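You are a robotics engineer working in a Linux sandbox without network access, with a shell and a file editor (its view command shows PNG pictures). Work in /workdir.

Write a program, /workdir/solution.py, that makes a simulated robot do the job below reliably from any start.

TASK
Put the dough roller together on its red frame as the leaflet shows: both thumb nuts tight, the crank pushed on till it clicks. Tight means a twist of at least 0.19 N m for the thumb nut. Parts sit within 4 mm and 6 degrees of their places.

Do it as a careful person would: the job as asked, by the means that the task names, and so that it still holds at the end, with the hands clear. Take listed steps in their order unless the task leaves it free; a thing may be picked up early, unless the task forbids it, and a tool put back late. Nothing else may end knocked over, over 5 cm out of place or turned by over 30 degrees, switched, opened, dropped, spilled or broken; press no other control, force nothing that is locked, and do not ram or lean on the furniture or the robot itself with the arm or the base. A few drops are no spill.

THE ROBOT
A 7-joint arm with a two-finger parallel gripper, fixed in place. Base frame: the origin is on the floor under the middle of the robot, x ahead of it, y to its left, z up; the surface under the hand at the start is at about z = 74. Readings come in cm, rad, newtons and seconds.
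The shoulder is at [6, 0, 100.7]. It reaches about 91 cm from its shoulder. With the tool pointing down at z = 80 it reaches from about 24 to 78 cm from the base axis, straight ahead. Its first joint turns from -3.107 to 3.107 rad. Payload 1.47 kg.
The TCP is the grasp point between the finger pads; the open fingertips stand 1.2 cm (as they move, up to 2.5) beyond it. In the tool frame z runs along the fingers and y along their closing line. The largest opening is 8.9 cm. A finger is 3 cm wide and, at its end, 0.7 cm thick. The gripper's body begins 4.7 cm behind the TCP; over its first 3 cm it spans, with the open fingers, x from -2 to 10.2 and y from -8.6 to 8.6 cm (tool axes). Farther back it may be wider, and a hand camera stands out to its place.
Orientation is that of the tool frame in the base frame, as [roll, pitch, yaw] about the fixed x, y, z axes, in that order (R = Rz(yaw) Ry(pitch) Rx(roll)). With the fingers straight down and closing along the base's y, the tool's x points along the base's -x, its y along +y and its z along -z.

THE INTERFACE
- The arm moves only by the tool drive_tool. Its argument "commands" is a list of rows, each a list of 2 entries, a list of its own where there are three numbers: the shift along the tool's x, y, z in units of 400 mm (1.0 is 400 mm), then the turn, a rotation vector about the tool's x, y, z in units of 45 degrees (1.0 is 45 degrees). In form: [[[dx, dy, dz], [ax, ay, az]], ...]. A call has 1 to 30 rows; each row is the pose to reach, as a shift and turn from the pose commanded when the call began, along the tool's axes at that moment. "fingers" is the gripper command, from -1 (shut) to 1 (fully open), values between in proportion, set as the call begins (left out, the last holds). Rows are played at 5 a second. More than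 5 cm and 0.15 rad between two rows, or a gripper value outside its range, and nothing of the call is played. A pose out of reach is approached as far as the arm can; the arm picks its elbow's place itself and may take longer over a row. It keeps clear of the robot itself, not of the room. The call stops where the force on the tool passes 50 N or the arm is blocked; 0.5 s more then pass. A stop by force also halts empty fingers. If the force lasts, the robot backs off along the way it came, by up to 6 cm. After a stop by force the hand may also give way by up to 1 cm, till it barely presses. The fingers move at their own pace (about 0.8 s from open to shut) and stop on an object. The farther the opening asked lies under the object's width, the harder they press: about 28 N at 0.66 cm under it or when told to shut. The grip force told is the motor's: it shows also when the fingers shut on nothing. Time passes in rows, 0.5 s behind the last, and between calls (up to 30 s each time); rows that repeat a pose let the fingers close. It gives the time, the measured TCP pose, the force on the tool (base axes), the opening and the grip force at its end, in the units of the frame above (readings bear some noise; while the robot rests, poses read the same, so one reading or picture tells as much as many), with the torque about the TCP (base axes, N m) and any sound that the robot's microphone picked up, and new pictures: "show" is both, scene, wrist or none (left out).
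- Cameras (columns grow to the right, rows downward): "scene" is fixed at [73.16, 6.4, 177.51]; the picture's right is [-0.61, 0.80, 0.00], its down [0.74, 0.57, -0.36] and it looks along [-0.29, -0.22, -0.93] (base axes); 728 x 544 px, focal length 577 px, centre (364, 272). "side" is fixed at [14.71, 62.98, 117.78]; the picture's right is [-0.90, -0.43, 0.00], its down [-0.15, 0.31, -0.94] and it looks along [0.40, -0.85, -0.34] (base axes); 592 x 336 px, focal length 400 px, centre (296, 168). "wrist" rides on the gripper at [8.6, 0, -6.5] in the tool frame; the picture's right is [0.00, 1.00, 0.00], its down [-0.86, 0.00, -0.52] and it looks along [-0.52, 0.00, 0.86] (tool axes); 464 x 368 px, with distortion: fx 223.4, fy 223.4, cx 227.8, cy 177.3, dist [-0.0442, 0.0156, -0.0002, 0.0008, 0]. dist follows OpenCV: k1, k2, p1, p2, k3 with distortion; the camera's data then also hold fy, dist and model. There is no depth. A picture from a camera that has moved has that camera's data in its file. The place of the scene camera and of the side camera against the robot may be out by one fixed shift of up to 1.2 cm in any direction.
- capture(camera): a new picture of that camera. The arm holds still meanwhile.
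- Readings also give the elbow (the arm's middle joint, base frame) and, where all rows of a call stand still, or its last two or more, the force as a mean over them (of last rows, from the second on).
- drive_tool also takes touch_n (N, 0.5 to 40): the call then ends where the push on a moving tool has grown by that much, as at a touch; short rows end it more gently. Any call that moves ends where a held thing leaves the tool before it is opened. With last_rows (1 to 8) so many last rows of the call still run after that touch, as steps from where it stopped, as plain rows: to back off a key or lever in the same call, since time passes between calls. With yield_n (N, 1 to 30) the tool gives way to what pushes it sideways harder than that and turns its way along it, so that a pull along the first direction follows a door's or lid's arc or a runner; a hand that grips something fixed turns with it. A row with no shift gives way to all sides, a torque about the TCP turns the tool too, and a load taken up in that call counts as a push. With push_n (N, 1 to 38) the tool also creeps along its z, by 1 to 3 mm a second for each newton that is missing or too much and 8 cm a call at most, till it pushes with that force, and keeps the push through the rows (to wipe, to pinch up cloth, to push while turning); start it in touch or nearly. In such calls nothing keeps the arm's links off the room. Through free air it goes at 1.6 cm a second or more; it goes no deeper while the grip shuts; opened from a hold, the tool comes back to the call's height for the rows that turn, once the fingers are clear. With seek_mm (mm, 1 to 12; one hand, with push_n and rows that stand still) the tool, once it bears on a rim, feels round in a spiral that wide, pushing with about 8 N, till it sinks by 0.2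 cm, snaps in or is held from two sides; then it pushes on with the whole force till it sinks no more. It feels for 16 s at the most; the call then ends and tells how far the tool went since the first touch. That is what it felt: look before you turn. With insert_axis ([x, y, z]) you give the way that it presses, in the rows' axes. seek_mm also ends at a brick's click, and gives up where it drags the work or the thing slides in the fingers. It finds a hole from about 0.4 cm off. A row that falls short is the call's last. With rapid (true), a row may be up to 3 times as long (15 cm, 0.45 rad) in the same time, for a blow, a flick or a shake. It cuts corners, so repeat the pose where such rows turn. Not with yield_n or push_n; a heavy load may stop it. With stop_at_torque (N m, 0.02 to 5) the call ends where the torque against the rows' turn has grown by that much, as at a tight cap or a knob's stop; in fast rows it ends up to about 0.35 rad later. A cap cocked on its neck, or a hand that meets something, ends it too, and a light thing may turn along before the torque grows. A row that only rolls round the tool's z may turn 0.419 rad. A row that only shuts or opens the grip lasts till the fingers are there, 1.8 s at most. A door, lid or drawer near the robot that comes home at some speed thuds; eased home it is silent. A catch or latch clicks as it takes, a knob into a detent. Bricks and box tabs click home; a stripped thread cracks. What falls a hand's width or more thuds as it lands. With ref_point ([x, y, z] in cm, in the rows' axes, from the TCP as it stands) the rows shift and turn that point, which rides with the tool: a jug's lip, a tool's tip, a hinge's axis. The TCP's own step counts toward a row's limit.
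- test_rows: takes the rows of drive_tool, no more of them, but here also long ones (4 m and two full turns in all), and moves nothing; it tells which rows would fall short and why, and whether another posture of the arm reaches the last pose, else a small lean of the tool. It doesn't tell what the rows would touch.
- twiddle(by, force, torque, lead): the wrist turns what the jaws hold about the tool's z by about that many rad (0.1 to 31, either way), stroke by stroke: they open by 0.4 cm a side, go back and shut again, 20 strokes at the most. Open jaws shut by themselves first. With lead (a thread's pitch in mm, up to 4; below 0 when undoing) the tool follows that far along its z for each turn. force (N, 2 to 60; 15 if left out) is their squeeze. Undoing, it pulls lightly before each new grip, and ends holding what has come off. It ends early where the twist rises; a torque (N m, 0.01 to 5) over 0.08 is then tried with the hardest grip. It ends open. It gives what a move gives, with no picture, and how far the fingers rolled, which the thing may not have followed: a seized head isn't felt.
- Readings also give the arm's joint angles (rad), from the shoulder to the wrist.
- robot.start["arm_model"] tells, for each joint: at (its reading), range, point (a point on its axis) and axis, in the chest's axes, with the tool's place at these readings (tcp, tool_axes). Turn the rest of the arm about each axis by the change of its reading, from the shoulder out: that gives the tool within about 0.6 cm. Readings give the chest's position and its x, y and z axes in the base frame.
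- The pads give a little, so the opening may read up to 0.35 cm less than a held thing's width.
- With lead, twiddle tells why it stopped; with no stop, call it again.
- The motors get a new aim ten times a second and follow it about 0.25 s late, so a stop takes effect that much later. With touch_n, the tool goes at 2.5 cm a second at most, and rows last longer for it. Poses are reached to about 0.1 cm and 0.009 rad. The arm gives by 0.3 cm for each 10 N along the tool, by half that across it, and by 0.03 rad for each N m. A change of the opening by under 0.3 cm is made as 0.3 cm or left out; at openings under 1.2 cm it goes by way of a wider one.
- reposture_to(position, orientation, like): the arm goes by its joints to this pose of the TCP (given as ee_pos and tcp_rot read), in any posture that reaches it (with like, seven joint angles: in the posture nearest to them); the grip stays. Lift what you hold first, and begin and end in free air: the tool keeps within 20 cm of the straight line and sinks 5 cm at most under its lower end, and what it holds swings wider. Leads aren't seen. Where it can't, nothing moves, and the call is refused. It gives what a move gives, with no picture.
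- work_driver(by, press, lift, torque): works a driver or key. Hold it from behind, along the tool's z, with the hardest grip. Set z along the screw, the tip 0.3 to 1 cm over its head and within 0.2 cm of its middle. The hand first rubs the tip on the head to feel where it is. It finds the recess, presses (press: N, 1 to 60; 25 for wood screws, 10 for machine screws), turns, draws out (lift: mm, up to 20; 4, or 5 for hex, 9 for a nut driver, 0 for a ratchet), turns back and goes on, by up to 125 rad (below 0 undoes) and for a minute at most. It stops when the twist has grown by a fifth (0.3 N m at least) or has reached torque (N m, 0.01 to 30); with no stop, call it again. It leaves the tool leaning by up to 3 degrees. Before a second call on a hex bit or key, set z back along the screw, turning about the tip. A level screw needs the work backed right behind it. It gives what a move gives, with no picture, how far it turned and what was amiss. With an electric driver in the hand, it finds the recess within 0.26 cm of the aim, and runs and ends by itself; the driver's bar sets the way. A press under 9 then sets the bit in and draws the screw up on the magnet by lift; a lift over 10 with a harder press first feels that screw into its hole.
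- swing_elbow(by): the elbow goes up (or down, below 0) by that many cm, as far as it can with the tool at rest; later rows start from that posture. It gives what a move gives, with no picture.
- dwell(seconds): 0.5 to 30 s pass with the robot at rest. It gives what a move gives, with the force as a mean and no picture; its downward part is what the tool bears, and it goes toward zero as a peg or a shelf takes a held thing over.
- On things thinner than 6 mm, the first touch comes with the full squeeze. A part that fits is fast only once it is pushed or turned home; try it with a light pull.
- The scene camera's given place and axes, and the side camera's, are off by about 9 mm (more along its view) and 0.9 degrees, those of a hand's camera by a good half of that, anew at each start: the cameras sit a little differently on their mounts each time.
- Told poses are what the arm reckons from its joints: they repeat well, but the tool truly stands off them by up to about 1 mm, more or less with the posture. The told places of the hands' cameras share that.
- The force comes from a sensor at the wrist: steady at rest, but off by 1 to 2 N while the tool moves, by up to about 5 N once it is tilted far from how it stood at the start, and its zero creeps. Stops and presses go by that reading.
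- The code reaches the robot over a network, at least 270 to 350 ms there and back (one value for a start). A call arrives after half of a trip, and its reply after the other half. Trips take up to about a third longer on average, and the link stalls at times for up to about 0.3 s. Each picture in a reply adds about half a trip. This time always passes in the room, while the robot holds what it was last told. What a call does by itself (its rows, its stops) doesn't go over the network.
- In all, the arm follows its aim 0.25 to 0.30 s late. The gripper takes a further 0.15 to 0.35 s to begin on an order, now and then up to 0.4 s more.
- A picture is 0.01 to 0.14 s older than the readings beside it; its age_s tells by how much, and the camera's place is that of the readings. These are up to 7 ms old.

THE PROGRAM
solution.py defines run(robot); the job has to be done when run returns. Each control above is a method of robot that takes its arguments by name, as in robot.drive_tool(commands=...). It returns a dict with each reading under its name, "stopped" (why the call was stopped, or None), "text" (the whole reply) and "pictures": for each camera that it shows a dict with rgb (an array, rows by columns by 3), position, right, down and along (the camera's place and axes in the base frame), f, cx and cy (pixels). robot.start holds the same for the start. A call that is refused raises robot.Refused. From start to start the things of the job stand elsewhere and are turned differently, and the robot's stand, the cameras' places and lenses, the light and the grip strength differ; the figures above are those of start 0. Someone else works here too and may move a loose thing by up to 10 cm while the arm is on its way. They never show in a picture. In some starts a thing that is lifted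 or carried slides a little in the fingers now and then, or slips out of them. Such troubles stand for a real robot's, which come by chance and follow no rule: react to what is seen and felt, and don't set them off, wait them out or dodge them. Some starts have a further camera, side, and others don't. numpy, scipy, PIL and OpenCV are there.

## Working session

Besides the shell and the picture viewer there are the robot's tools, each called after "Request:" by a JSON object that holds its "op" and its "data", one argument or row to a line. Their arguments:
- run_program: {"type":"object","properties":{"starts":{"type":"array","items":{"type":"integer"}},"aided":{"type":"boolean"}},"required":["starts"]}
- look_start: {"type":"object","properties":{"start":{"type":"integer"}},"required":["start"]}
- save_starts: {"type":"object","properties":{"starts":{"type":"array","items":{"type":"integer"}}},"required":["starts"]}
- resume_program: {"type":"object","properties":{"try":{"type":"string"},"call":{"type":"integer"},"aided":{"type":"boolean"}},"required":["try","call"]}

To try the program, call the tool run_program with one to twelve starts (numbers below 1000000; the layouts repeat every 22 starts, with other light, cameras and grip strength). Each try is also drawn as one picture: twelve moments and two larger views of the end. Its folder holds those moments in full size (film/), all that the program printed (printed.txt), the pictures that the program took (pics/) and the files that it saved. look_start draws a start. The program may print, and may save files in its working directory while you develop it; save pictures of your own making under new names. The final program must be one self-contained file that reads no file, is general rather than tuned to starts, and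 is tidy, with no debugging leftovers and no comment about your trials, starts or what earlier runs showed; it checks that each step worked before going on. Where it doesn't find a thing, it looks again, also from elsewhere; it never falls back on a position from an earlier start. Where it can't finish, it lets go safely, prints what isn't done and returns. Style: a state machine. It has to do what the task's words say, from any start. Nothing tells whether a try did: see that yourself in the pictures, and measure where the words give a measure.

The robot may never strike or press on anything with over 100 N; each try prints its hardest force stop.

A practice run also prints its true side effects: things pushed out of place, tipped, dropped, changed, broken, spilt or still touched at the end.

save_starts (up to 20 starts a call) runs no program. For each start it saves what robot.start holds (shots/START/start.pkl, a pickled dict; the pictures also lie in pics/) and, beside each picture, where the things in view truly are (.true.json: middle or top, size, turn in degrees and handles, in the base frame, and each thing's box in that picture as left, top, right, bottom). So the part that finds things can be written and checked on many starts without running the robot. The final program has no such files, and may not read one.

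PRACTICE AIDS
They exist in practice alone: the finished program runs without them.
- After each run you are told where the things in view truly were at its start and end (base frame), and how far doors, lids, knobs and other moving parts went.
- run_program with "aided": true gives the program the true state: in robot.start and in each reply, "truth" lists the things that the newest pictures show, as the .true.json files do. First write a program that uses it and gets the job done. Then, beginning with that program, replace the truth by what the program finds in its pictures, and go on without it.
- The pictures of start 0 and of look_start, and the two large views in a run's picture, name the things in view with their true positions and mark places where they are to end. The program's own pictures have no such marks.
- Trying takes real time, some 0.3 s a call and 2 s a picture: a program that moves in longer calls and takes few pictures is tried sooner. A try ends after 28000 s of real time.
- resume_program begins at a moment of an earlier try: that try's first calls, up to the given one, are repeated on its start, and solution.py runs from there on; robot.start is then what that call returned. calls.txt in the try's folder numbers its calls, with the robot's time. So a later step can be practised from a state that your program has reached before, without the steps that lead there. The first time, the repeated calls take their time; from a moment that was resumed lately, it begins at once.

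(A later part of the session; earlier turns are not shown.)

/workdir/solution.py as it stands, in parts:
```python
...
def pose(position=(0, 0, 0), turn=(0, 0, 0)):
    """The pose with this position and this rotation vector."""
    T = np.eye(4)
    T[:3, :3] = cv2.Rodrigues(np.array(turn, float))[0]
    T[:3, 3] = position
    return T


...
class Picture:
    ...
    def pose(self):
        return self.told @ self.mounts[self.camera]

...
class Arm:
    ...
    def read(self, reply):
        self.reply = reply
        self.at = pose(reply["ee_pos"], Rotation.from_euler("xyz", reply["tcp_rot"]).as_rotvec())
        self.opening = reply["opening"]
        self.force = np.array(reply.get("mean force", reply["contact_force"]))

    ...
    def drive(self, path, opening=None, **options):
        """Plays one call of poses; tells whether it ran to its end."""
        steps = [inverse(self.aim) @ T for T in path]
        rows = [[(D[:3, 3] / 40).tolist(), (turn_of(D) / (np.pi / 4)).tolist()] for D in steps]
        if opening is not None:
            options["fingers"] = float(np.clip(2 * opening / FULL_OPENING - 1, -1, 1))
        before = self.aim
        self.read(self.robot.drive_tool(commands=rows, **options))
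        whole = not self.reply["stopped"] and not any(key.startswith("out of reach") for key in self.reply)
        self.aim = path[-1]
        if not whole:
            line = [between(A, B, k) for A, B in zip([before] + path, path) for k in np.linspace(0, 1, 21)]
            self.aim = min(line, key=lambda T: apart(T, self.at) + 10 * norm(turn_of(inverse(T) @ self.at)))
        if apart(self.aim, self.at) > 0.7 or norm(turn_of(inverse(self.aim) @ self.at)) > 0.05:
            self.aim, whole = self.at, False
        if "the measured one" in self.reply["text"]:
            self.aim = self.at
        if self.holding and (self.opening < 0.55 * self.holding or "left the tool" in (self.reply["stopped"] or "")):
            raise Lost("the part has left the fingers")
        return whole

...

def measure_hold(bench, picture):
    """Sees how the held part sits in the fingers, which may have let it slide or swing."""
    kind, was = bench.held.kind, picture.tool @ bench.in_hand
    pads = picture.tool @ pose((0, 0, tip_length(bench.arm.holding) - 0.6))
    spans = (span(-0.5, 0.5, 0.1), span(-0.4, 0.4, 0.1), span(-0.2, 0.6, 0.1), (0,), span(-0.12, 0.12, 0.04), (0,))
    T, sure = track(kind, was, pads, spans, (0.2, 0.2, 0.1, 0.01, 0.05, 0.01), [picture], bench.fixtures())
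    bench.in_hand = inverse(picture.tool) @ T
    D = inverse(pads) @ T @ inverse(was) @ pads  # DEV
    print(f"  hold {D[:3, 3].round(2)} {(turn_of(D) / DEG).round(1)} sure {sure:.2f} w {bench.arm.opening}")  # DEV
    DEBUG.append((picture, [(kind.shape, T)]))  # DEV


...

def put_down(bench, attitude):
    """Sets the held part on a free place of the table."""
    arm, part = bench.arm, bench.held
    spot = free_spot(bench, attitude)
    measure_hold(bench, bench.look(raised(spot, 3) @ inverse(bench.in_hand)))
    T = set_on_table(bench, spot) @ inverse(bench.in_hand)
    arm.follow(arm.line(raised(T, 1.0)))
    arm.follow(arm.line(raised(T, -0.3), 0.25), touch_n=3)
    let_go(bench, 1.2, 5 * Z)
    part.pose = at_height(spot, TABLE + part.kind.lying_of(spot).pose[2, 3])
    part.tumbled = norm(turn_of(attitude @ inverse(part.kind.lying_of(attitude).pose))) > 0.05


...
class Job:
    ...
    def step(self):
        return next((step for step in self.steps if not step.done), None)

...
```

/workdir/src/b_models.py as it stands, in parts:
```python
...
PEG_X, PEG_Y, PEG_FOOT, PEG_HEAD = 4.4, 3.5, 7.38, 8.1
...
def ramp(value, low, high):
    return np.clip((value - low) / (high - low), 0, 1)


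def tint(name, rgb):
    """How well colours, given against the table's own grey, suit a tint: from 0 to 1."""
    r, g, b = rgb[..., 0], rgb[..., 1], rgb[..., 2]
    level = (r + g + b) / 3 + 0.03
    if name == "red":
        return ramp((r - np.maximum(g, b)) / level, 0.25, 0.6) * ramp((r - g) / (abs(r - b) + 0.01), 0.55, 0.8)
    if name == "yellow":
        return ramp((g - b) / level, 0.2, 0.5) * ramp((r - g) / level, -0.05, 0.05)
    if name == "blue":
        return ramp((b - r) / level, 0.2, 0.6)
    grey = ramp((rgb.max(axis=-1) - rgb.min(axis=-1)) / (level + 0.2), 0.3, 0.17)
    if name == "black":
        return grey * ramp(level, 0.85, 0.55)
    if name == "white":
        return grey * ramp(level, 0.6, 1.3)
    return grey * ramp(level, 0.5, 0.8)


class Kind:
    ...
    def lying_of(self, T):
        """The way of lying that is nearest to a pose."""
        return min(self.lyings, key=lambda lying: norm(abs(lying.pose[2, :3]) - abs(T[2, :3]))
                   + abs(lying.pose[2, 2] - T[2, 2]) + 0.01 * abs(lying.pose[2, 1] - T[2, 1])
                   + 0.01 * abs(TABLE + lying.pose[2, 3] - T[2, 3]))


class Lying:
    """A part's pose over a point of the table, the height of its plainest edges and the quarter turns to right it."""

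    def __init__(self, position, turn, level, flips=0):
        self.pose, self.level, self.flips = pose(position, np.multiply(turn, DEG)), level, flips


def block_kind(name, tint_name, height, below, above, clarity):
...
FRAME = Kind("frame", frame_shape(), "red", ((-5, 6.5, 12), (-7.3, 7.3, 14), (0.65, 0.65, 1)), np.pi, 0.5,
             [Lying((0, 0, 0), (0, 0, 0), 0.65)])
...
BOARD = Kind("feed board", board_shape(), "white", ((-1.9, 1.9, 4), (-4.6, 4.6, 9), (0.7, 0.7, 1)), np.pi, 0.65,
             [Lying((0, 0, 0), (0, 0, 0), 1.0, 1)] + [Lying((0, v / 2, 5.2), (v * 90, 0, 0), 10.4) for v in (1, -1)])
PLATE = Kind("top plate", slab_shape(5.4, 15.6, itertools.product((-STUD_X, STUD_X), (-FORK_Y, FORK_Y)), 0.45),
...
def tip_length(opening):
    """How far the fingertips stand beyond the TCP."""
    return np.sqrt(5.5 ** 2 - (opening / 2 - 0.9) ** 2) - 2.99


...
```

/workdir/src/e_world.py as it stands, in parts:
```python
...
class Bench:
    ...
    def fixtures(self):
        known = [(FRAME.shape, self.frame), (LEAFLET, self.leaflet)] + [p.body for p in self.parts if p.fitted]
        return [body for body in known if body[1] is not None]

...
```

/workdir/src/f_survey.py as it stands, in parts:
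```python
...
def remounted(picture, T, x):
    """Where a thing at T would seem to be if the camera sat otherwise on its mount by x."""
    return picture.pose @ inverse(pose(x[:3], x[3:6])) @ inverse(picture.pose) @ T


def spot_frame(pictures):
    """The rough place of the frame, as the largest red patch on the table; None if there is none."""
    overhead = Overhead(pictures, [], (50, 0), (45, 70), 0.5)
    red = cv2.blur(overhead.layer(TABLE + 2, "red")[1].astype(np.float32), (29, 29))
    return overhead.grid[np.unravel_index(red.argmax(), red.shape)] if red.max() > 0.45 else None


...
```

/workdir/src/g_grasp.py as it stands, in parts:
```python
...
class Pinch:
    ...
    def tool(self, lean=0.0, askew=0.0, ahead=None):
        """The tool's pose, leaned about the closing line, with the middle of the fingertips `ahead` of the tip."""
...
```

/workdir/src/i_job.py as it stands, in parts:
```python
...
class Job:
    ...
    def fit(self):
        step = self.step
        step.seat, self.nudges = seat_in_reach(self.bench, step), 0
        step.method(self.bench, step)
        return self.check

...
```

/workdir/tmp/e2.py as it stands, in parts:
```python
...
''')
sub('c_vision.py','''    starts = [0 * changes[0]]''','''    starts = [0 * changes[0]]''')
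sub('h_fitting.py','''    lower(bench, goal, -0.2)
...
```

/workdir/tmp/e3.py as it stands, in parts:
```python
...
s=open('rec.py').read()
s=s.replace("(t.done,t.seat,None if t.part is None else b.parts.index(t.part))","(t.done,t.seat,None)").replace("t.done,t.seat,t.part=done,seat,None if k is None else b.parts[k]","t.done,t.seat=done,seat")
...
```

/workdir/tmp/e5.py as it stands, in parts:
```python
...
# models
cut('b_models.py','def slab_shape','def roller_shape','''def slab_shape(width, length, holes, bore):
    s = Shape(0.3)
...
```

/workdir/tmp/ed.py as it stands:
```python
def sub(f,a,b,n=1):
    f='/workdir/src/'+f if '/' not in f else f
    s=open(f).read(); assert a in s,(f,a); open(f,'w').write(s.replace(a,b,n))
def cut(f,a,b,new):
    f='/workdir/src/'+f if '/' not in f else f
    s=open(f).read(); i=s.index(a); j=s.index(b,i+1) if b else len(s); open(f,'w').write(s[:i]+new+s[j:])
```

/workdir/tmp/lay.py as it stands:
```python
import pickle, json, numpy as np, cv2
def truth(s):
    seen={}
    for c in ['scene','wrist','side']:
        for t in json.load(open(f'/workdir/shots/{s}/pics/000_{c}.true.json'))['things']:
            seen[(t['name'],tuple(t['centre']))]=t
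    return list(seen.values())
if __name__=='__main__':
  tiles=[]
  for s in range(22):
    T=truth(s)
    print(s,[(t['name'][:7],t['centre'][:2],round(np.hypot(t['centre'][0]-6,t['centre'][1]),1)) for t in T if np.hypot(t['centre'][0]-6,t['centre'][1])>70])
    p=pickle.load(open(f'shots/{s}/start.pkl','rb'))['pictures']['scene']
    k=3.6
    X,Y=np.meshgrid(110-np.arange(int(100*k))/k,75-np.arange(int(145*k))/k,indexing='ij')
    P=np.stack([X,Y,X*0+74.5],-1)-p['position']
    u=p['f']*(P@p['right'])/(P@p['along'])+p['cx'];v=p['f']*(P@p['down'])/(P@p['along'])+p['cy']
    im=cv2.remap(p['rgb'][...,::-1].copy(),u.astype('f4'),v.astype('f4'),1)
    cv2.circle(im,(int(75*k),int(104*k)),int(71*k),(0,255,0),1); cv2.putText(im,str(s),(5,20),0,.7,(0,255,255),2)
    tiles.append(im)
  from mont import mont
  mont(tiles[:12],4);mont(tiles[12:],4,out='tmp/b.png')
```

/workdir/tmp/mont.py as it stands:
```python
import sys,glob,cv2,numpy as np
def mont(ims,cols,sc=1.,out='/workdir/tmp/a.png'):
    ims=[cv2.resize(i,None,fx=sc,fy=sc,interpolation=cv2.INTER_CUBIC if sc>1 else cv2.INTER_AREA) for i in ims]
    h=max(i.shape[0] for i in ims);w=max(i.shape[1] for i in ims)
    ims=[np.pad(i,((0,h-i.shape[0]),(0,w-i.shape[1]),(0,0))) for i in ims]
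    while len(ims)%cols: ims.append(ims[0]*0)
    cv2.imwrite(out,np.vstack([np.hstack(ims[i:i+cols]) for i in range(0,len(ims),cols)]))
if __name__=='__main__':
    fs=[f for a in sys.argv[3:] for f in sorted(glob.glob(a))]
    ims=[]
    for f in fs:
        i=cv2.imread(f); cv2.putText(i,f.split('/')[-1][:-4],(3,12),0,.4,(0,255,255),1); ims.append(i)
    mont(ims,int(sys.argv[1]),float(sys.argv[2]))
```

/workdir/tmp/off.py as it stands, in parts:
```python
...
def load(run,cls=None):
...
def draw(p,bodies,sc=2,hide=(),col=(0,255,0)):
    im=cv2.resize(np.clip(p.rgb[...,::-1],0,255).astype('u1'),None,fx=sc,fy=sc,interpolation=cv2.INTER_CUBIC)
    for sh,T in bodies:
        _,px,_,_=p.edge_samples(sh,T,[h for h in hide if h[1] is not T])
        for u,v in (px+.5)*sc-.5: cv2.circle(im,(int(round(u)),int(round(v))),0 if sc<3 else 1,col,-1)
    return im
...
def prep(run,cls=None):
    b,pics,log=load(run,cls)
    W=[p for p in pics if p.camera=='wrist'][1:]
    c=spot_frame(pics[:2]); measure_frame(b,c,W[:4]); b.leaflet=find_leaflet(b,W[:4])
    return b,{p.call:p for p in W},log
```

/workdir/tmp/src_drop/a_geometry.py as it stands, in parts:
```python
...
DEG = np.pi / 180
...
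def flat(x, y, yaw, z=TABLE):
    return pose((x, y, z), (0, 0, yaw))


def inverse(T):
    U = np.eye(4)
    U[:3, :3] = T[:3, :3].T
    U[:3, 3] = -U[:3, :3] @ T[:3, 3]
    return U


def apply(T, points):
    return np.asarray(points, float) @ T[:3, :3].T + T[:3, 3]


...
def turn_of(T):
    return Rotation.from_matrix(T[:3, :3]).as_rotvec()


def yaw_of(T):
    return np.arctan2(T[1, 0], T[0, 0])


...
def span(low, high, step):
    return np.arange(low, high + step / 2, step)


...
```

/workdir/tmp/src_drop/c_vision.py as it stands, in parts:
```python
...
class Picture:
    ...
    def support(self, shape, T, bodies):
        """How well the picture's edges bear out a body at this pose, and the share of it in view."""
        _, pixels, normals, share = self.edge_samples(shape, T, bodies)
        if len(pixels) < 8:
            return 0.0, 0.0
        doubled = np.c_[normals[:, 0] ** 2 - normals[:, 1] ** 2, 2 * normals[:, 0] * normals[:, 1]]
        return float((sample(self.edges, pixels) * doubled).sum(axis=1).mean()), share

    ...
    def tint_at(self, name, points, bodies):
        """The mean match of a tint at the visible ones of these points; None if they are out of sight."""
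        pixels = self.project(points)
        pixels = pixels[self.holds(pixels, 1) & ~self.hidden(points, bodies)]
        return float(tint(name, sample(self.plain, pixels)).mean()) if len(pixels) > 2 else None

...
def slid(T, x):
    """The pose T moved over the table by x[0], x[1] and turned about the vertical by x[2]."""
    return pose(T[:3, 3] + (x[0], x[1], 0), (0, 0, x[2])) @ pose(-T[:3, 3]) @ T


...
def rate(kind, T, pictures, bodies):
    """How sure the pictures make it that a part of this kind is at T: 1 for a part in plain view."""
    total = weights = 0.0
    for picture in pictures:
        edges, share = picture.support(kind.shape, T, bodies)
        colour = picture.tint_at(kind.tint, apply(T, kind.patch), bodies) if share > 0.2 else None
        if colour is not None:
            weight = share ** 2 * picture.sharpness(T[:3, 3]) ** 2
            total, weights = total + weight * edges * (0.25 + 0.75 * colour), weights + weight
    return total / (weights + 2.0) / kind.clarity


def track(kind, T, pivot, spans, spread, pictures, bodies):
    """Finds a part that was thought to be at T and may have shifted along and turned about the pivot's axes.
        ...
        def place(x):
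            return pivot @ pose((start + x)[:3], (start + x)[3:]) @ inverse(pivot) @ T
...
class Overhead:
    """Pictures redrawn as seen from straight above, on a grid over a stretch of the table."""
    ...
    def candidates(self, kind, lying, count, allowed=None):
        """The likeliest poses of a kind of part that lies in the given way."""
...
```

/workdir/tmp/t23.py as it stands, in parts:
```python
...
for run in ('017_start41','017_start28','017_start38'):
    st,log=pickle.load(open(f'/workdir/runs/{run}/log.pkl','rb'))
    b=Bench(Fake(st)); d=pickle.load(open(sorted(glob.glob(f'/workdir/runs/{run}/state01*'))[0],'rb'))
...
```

View /workdir/tmp/m.jpg

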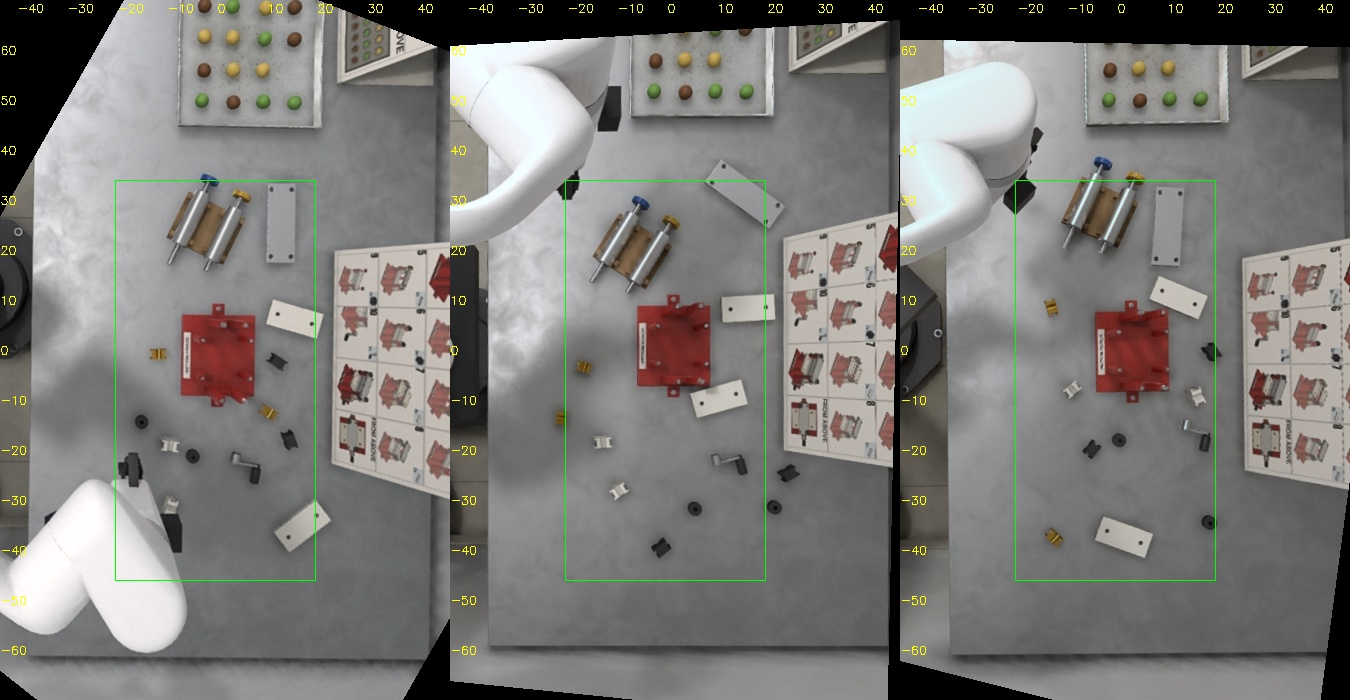

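```bash
cd /workdir/tmp; cat > t24.py <<'E'
from off import *
b,W,log=prep('017_start28')
ks=[k for k in W if k>=90]; print(ks[:30])
T=flat(66.4,18.1,17*DEG)@BOARD.lyings[1].pose
ims=[]
for k in ks[1:3]+ks[19:23]:
    p=W[k]; im=draw(p,[],1); ims.append(cv2.resize(im,None,fx=1.2,fy=1.2)); print(k,p.support(BOARD.shape,T,[]),p.tint_at('white',apply(T,BOARD.patch),[]))
cv2.imwrite('m.jpg',np.vstack([np.hstack(ims[:3]),np.hstack(ims[3:])]))
E
python3 t24.py
```

```text
[92, 93, 94, 95, 96, 97, 98, 99, 100, 101, 102, 103, 104, 105, 106, 107, 108, 109, 110, 111, 112, 113, 114, 115, 116, 117, 118, 119, 120, 121]
93 (0.2290860753958457, np.float64(0.9733333333333334)) 0.4540616273880005
94 (0.4785033434785673, np.float64(1.0)) 0.0
111 (0.0, 0.0) None
112 (-0.1246095686962944, np.float64(0.08653846153846154)) None
113 (0.0, 0.0) None
114 (0.1898985594038839, np.float64(0.9785714285714285)) 0.5528469085693359
```

View /workdir/tmp/m.jpg

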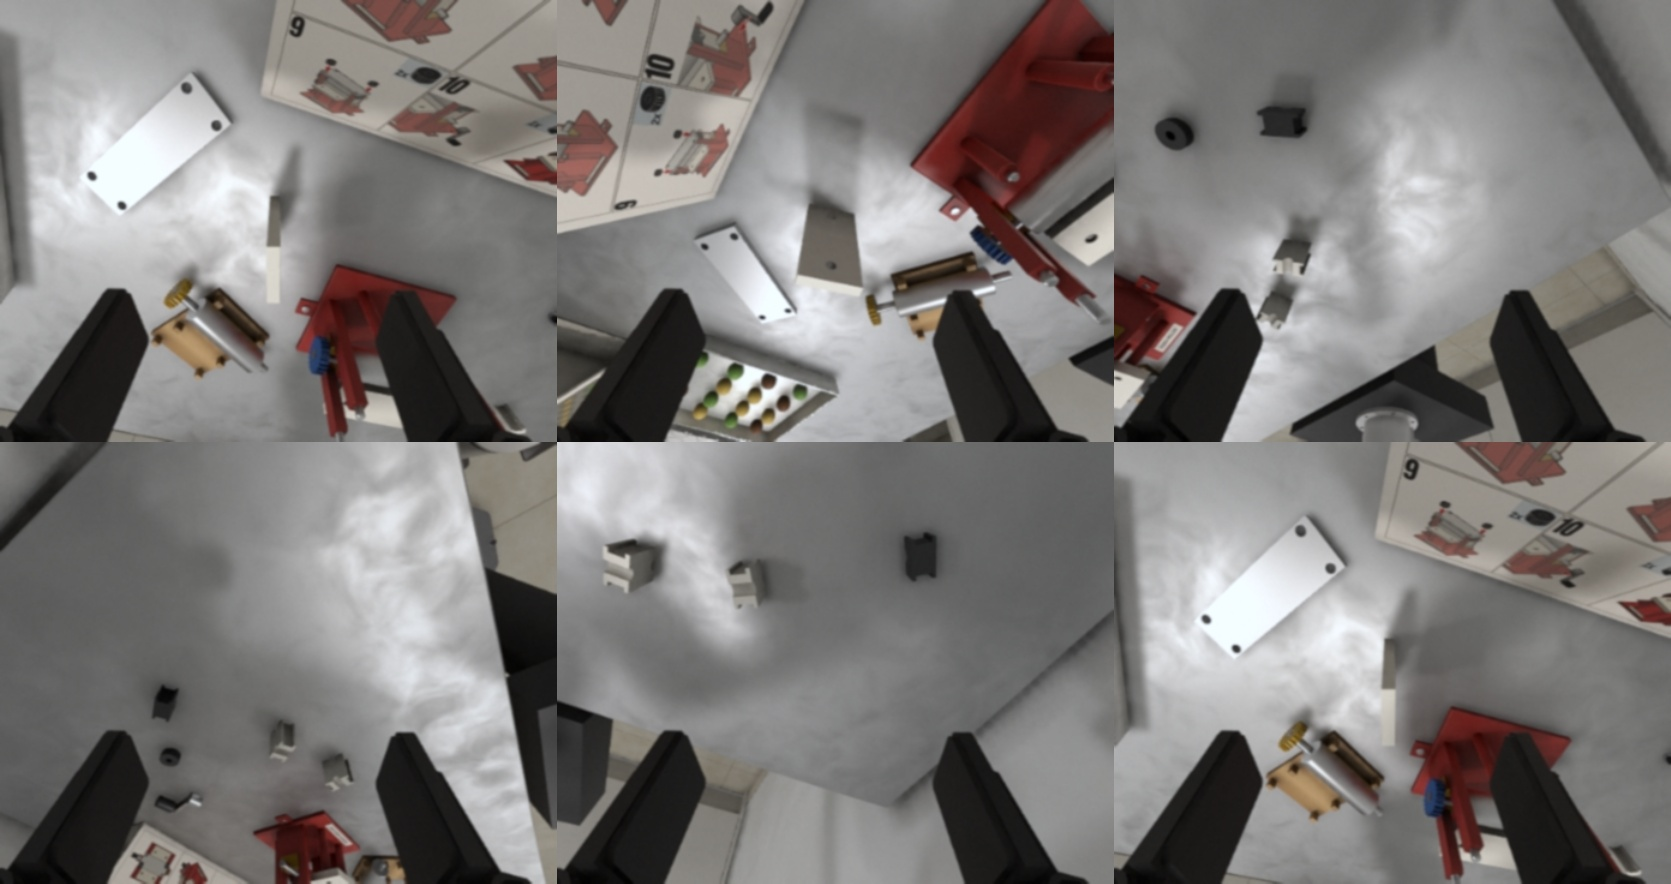

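```bash
cd /workdir/tmp; cat > replay.py <<'E'
"""Replays a run's own solution.py on its log; hooks(ns) may wrap functions."""
import pickle,sys,io,os,contextlib,numpy as np
class End(BaseException): pass
class Refused(Exception): pass
class Player:
    Refused=Refused
    def __init__(s,run,upto=None):
        s.start,s.log=pickle.load(open(f'/workdir/runs/{run}/log.pkl','rb')); s.i=0; s.upto=upto or len(s.log)
    def calls(s): return s.i
    def keep(s,job): pass
    def __getattr__(s,name):
        def call(**kw):
            if s.i>=min(s.upto,len(s.log)): raise End()
            n,k,r,_=s.log[s.i]; s.i+=1
            if n!=name or len(k.get('commands',[]))!=len(kw.get('commands',[])): print('DIVERGED',s.i,n,name,file=sys.stderr); raise End()
            return r
        return call
def replay(run,hooks=None,upto=None,quiet=True):
    ns={}; exec(open(f'/workdir/runs/{run}/solution.py').read(),ns)
    robot=Player(run,upto); job=ns['Job'](robot); ns['job']=job; ns['robot']=robot
    if hooks: hooks(ns)
    try:
        with contextlib.redirect_stdout(io.StringIO() if quiet else sys.stdout): job.run(ns['prepare'](job))
    except End: pass
    return ns
E
cat > t25.py <<'E'
from replay import *
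def hooks(ns):
    ns['cases']=cs=[]; rb=ns['robot']; b=ns['job'].bench
    for name in ('put_down','refresh','pick','measure_hold','lower'):
        def w(*a,f=ns[name],name=name,**k):
            part=ns['job'].part; before=None if part.pose is None else part.pose.copy(); ih=b.in_hand
            r=f(*a,**k)
            if part.kind is ns['BOARD']: cs.append(dict(name=name,call=rb.i,before=before,after=part.pose,ih0=ih,ih=b.in_hand,at=b.arm.at,frame=b.frame,mount=b.arm.mounts['wrist'],width=b.arm.holding,place=ns['job'].step.place))
            return r
        ns[name]=w
run=sys.argv[1]
ns=replay(run,hooks,int(sys.argv[2]) if len(sys.argv)>2 else None); pickle.dump(ns['cases'],open(f'cases_{run}.pkl','wb')); print(run,ns['robot'].i,len(ns['cases']))
E
(time python3 t25.py 017_start29; python3 t25.py 017_start28 93) 2>&1 | grep -v "^$" & (python3 t25.py 017_start38; python3 t25.py 017_start41 120) ; wait
```

```text
017_start38 128 24
017_start29 108 16
real	0m34.917s
user	0m34.124s
sys	0m0.427s
017_start28 93 17
017_start41 120 19
```

```bash
cd /workdir/tmp; cat > t26.py <<'E'
from off import *
for run in ('017_start29','017_start38','017_start41','017_start28'):
    cs=pickle.load(open(f'cases_{run}.pkl','rb')); prior=None
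    for c in cs:
        n=c['name']
        if n=='put_down' and abs(c['after'][2,2])<.5: prior=c['after']; ih=None; print(run,c['call'],end=' ')
        elif prior is None: continue
        elif n=='refresh' and c['after'] is not None:
            D=inverse(prior)@c['after']; print('refresh',D[:3,3].round(2),(turn_of(D)/DEG).round(1),end=' ')
        elif n=='pick':
            D=inverse(prior)@c['after']; print('pick',D[:3,3].round(2),(turn_of(D)/DEG).round(1)); ih=c['ih']@inverse(D)
        elif n=='lower':
            hole=lambda H:min(apply(inverse(c['frame'])@c['at']@H,[(0,-PEG_Y,.5),(0,PEG_Y,.5)]),key=lambda h:h[1])-c['place']-(0,-PEG_Y,0)
            print('    far hole: tracked',hole(c['ih']).round(2),'prior',hole(ih).round(2))
    print()
E
python3 t26.py
```

```text
017_start29 62 refresh [0. 0. 0.] [0. 0. 0.] pick [-0.09 -0.    0.06] [-0.   0.7  0. ]
    far hole: tracked [-0.05 -0.19  0.65] prior [-0.01 -0.03  0.74]
refresh [ -8.99   5.2  -40.07] [  39.5  102.8 -102.8] pick [ -8.88   5.2  -40.08] [  39.2  103.  -103. ]
017_start29 90 refresh [0. 0. 0.] [0. 0. 0.] pick [0.04 0.   0.14] [-0.   0.2  0. ]
    far hole: tracked [-0.15 -0.1   0.62] prior [-0.01 -0.02  0.6 ]

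017_start38 74 refresh [-0.  0.  0.] [0. 0. 0.] pick [-0.03  0.    0.05] [ 0.  -0.5 -0. ]
    far hole: tracked [-0.1  -0.11  0.94] prior [-1.38 -0.24  1.01]
    far hole: tracked [ 0.01 -0.05  0.57] prior [0.3  0.57 0.66]
refresh [-1.7  -5.2  54.85] [-82.4  42.8  42.8] pick [-1.68 -5.2  54.93] [-82.4  42.9  42.9]
017_start38 109 refresh [ 0.  0. -0.] [0. 0. 0.] pick [-0.14  0.   -0.04] [-0.  -1.5 -0. ]
    far hole: tracked [-0.09 -0.11  0.5 ] prior [ 0.06 -0.09  0.51]

017_start41 78 refresh [ 0.  0. -0.] [0. 0. 0.] pick [0.19 0.   0.04] [ 0.  -1.1  0. ]
    far hole: tracked [ 0.04 -0.09  0.57] prior [ 0.14 -0.03  0.52]
refresh [-29.69   5.2  -21.68] [90.   2.8 -2.8] refresh [-26.76   5.2  -22.66] [ 85.7  32.4 -32.4] pick [-26.77   5.2  -22.65] [ 85.8  32.2 -32.2]
017_start41 114 refresh [-0.14 -0.   -0.15] [ 0.  -1.4  0. ] 
017_start28 54 refresh [ 0.  0. -0.] [0. 0. 0.] pick [ 0.12 -0.    0.02] [-0.  -0.1 -0. ]
    far hole: tracked [ 0.   -0.12  0.54] prior [0.13 0.02 0.61]
refresh [ -1.9   5.2 -34.5] [ 80.4  48.  -48. ] pick [ -1.87   5.2  -34.45] [ 80.4  48.  -48. ]
refresh [  5.56   5.2  -41.07] [ 67.6  71.9 -71.9] pick [  5.58   5.2  -41.15] [ 67.2  72.4 -72.4]
017_start28 91 
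```

```bash
cd /workdir/tmp; cat > e8.py <<'E'
from ed import *
sub('b_models.py','''    return grey * ramp(level, 0.5, 0.8)
''','''    if name == "steel":
        return grey * ramp(level, 0.5, 0.8)
    return grey * ramp(level, 0.25, 0.45)
''')
sub('b_models.py','''    """A part's pose over a point of the table, the height of its plainest edges and the quarter turns to right it."""

    def __init__(self, position, turn, level, flips=0):
        self.pose, self.level, self.flips = pose(position, np.multiply(turn, DEG)), level, flips
''','''    """A part's pose over a point of the table, the height of its plainest edges and the quarter turns to right it."""

    def __init__(self, position, turn, level, flips=0, edgewise=False):
        self.pose, self.level = pose(position, np.multiply(turn, DEG)), level
        self.flips, self.edgewise = flips, edgewise
''')
sub('b_models.py','''[Lying((0, 0, 0), (0, 0, 0), 1.0, 1)] + [Lying((0, v / 2, 5.2), (v * 90, 0, 0), 10.4) for v in (1, -1)])''',
'''[Lying((0, 0, 0), (0, 0, 0), 1.0, 1), Lying((-0.5, 0, 2.5), (0, 90, 0), 5.0, 1, True),
              *(Lying((0, v / 2, 5.2), (v * 90, 0, 0), 10.4, 0, True) for v in (1, -1))])''')
sub('c_vision.py','''    total = weights = 0.0
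''','''    total = weights = 0.0
    tint_name = "shaded" if kind.lying_of(T).edgewise else kind.tint
''')
sub('c_vision.py','picture.tint_at(kind.tint, apply','picture.tint_at(tint_name, apply')
E
python3 e8.py; cat > t27.py <<'E'
from off import *
for run in ('017_start29','017_start38','017_start41','017_start28'):
    cs=pickle.load(open(f'cases_{run}.pkl','rb')); prior=None
    b,pics,log=load(run); W={p.call:p for p in pics if p.camera=='wrist'}; b.arm.mounts['wrist']=cs[0]['mount']; b.frame=cs[0]['frame']
    for k,c in enumerate(cs):
        n=c['name']
        if n=='put_down': prior=c['after'] if abs(c['after'][2,2])<.5 else None
        elif prior is None: continue
        elif n=='refresh':
            p=W[c['call']]; print(run,c['call'],'approach share',np.round(p.support(BOARD.shape,prior,[]),2),'rate',round(rate(BOARD,prior,[p],[]),2),[round(p.tint_at(t,apply(prior,BOARD.patch),[]),2) for t in('white','shaded')])
        elif n=='pick':
            D=inverse(prior)@c['after']; ih=c['ih']@inverse(D)
            if abs(D[:3,3]).max()>1: prior=None
        elif n=='measure_hold':
            p=W[c['call']]; was=p.tool@ih; pads=p.tool@pose((0,0,tip_length(1)-.6)); L=next(d for d in cs[k:] if d['name']=='lower')
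            hole=lambda H:min(apply(inverse(L['frame'])@L['at']@H,[(0,-PEG_Y,.5),(0,PEG_Y,.5)]),key=lambda h:h[1])-c['place']-(0,-PEG_Y,0)
            print('   was',hole(c['ih']).round(2),'prior',hole(ih).round(2),end='')
            for xs,sp in (((0,),(1e-6,.2,.2,.01,1e-6,.01)),(span(-.3,.3,.1),(.1,.2,.2,.01,1e-6,.01)),(span(-.3,.3,.1),(.03,.2,.2,.005,.003,.005))):
                T,sure=track(BOARD,was,pads,(xs,span(-.3,.3,.1),span(-.2,.9,.1),(0,),(0,),(0,)),sp,[p],b.fixtures())
                print(' |',hole(inverse(p.tool)@T).round(2),round(sure,2),end='')
            print()
E
python3 t27.py
```

```text
017_start29 63 approach share [0.57 0.49] rate 0.81 [0.91, 1.0]
   was [-0.05 -0.19  0.65] prior [-0.01 -0.03  0.74] | [ 0.   -0.06  0.68] 0.34 | [-0.04 -0.14  0.67] 0.36 | [-0.06 -0.18  0.68] 0.34Traceback (most recent call last):
  File "/workdir/tmp/t27.py", line 10, in <module>
    p=W[c['call']]; print(run,c['call'],'approach share',np.round(p.support(BOARD.shape,prior,[]),2),'rate',round(rate(BOARD,prior,[p],[]),2),[round(p.tint_at(t,apply(prior,BOARD.patch),[]),2) for t in('white','shaded')])
                                                                                                                                               ~~~~~^^^^^^^^^^^^^^^^^^^^^^^^^^^^^^^^^^^^^^^^^^^^
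TypeError: type NoneType doesn't define __round__ method
```

```bash
cd /workdir/tmp; sed -i 's/round(p.tint_at(t,apply(prior,BOARD.patch),\[\]),2)/round(p.tint_at(t,apply(prior,BOARD.patch),[]) or 0,2)/' t27.py; python3 t27.py | grep -v "share \[0. 0.\]"
```

```text
017_start29 63 approach share [0.57 0.49] rate 0.81 [0.91, 1.0]
   was [-0.05 -0.19  0.65] prior [-0.01 -0.03  0.74] | [ 0.   -0.06  0.68] 0.34 | [-0.04 -0.14  0.67] 0.36 | [-0.06 -0.18  0.68] 0.34
017_start29 91 approach share [0.4  0.49] rate 0.56 [0.73, 1.0]
   was [-0.15 -0.1   0.62] prior [-0.01 -0.02  0.6 ] | [-0.04  0.06  0.63] 0.45 | [-0.09 -0.02  0.63] 0.47 | [-0.17 -0.15  0.64] 0.48
017_start38 75 approach share [0.61 0.67] rate 0.9 [0.79, 1.0]
   was [-0.1  -0.11  0.94] prior [-1.38 -0.24  1.01] | [-1.32 -0.59  0.87] 0.34 | [-1.38 -0.68  0.86] 0.35 | [-1.41 -0.7   0.87] 0.34
   was [ 0.01 -0.05  0.57] prior [0.3  0.57 0.66] | [0.41 0.21 0.61] 0.45 | [0.42 0.24 0.62] 0.47 | [0.48 0.3  0.63] 0.39
017_start38 110 approach share [0.1 0.7] rate 0.15 [0.77, 1.0]
   was [-0.09 -0.11  0.5 ] prior [ 0.06 -0.09  0.51] | [0.03 0.02 0.52] 0.37 | [-0.02 -0.06  0.51] 0.38 | [0.03 0.   0.52] 0.37
017_start41 79 approach share [0.6  0.67] rate 0.89 [0.82, 1.0]
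   was [ 0.04 -0.09  0.57] prior [ 0.14 -0.03  0.52] | [ 0.36 -0.93  0.5 ] 0.65 | [ 0.66 -0.79  0.53] 0.76 | [ 0.65 -0.83  0.54] 0.7
017_start41 115 approach share [0.17 0.75] rate 0.25 [0.68, 1.0]
017_start28 55 approach share [0.75 0.67] rate 1.12 [0.89, 1.0]
   was [ 0.   -0.12  0.54] prior [0.13 0.02 0.61] | [0.12 0.07 0.57] 0.46 | [ 0.04 -0.01  0.56] 0.5 | [-0.03 -0.11  0.55] 0.49
017_start28 92 approach share [0.51 0.79] rate 0.76 [0.5, 1.0]
```

```bash
cd /workdir/tmp; cat > t28.py <<'E'
from off import *
b,pics,log=load('017_start41')
for i,l in enumerate(log[:12],1): print(i,l[0],l[2].get('ee_pos'),l[2].get('joint angles'),list(l[2].get('pictures',{})),l[2].get('stopped'))
W=[p for p in pics if p.camera=='wrist'][1:]
c=spot_frame(pics[:2]); print(c)
views=W[:4]
gs=[T for p in views for T in Overhead([p], [], c, (18, 18), 0.3).candidates(FRAME, FRAME.lyings[0], 1)]
for T in gs: print(T[:2,3],yaw_of(T)/DEG)
cv2.imwrite('m.jpg',np.hstack([draw(p,[],1) for p in views]+[cv2.resize(draw(pics[0],[],1),(492,368))]))
E
python3 t28.py
```

```text
1 drive_tool [52.73, -16.03, 99.33] [-0.185, 0.066, -0.15, 1.888, 0.014, 1.189, 2.642] ['wrist'] None
2 drive_tool [60.03, -21.36, 99.28] [-0.332, 0.37, -0.056, 1.485, 0.021, 1.288, 1.018] ['wrist'] None
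3 drive_tool [65.33, -13.98, 99.36] [-0.363, 0.489, 0.185, 1.316, -0.091, 1.346, -0.339] ['wrist'] None
4 drive_tool [57.99, -8.69, 99.33] [-0.522, 0.188, 0.393, 1.751, -0.08, 1.218, -1.843] ['wrist'] None
5 capture None None ['scene'] None
6 drive_tool [53.56, -8.27, 100.2] [-0.576, 0.024, 0.408, 1.913, -0.01, 1.206, -2.637] ['wrist'] None
7 drive_tool [63.25, -7.09, 100.13] [-0.408, 0.37, 0.356, 1.485, -0.131, 1.311, -0.942] ['wrist'] None
8 drive_tool [64.44, -16.8, 100.21] [-0.33, 0.476, 0.07, 1.302, -0.033, 1.363, 0.408] ['wrist'] None
9 drive_tool [54.74, -17.99, 100.18] [-0.223, 0.145, -0.141, 1.766, 0.024, 1.229, 1.868] ['wrist'] None
10 drive_tool [64.23, -45.94, 98.23] [-0.681, 0.663, 0.019, 1.211, -0.017, 0.848, 0.009] ['wrist'] None
11 drive_tool [69.56, 12.17, 96.62] [0.037, 0.663, 0.25, 1.127, -0.161, 1.367, 0.082] ['wrist'] None
12 drive_tool [48.93, -13.46, 83.12] [-0.435, 0.141, 0.131, 2.302, -0.028, 0.695, -0.335] ['wrist'] None
[ 59. -15.]
[ 60.2 -15. ] 0.0
[ 62.  -14.1] 0.0
[ 61.1 -12.6] 0.0
[ 59.6 -13.2] 0.0
```

View /workdir/tmp/m.jpg

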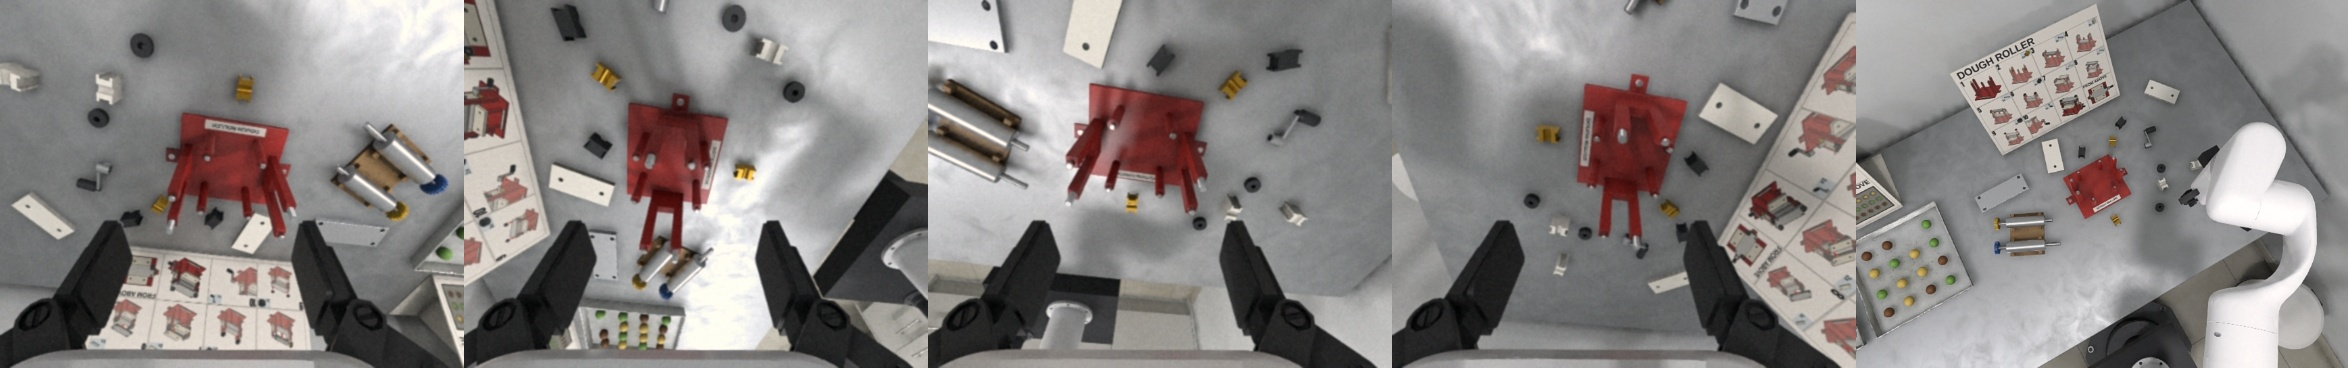

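```bash
cd /workdir/tmp; cat > t29.py <<'E'
from off import *
import os
for d in sorted(glob.glob('/workdir/runs/01[2-7]_start*'))[::-1]:
    run=os.path.basename(d)
    if run[:3] in('013','015','016'): continue
    b,pics,log=load(run); W=[p for p in pics if p.camera=='wrist'][1:]; views=W[:4]; c=spot_frame(pics[:2])
    gs=[T for p in views for T in Overhead([p], [], c, (18, 18), 0.3).candidates(FRAME, FRAME.lyings[0], 1)]
    yaw = np.angle(np.exp(4j * np.array([yaw_of(T) for T in gs])).sum()) / 4
    T=flat(*np.median([T[:2, 3] for T in gs], axis=0),45*DEG if abs(yaw)>.5 else 0)
    sightings = [(p, FRAME.shape, lambda x, p=p: remounted(p, slid(T, x[6:]), x), []) for p in views]
    print(run,end=' ')
    for reaches in ((8, 6, 4, 3, 2, 1.5, 1.5, 1.5),(14,12,10,8,6,5,4,3,2,1.5,1.5,1.5)):
        x = fit(sightings, (0.5, 0.5, 0.5, 0.01, 0.01, 0.01, 1, 1, 0.1), reaches)
        print(round(min(p.support(FRAME.shape, place(x), [])[0] for p, _, place, _ in sightings),2),x[:3].round(2),(x[3:6]/DEG).round(1),end=' | ')
    print()
E
python3 t29.py
```

```text
017_start41 0.02 [ 0.1   0.06 -0.44] [-0.6  0.3  0.1] | 0.48 [ 0.78 -0.05 -0.81] [-1.   0.4 -0. ] | 
017_start38 0.51 [0.49 0.   0.05] [-0.1 -0.8 -0.2] | 0.51 [0.49 0.   0.05] [-0.1 -0.8 -0.2] | 
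017_start29 0.51 [-0.22  0.4  -0.09] [-0.6  0.1  0.2] | 0.51 [-0.22  0.4  -0.09] [-0.6  0.1  0.2] | 
017_start28 0.5 [ 0.48 -0.33  1.2 ] [-0.3 -0.1 -0.3] | 0.5 [ 0.48 -0.33  1.2 ] [-0.3 -0.1 -0.3] | 
014_start5 0.46 [-0.04 -0.22 -0.72] [-0.1  0.3  0.3] | 0.46 [-0.04 -0.22 -0.72] [-0.1  0.3  0.3] | 
014_start2 0.51 [ 0.02 -0.29  0.82] [0.2 0.5 0.3] | 0.51 [ 0.02 -0.29  0.82] [0.2 0.5 0.3] | 
014_start16 0.5 [ 0.22 -0.1  -0.43] [0.5 0.4 0.1] | 0.5 [ 0.21 -0.1  -0.43] [0.5 0.4 0.1] | 
014_start0 0.5 [-0.23 -0.37  0.27] [-0.4 -0.5 -0.2] | 0.5 [-0.22 -0.37  0.27] [-0.4 -0.5 -0.2] | 
012_start4 0.46 [-0.04 -0.11  0.69] [0.1 0.  0. ] | 0.46 [-0.04 -0.11  0.69] [0.1 0.  0. ] | 
012_start2 0.51 [ 0.01 -0.28  0.81] [0.2 0.5 0.3] | 0.51 [ 0.01 -0.28  0.81] [0.2 0.5 0.3] | 
012_start1 0.49 [-0.16  0.27  1.23] [-0.6 -0.2 -0. ] | 0.49 [-0.16  0.27  1.23] [-0.6 -0.2 -0. ] | 
012_start0 0.49 [-0.23 -0.36  0.26] [-0.4 -0.5 -0.2] | 0.49 [-0.23 -0.36  0.26] [-0.4 -0.5 -0.2] | 
```

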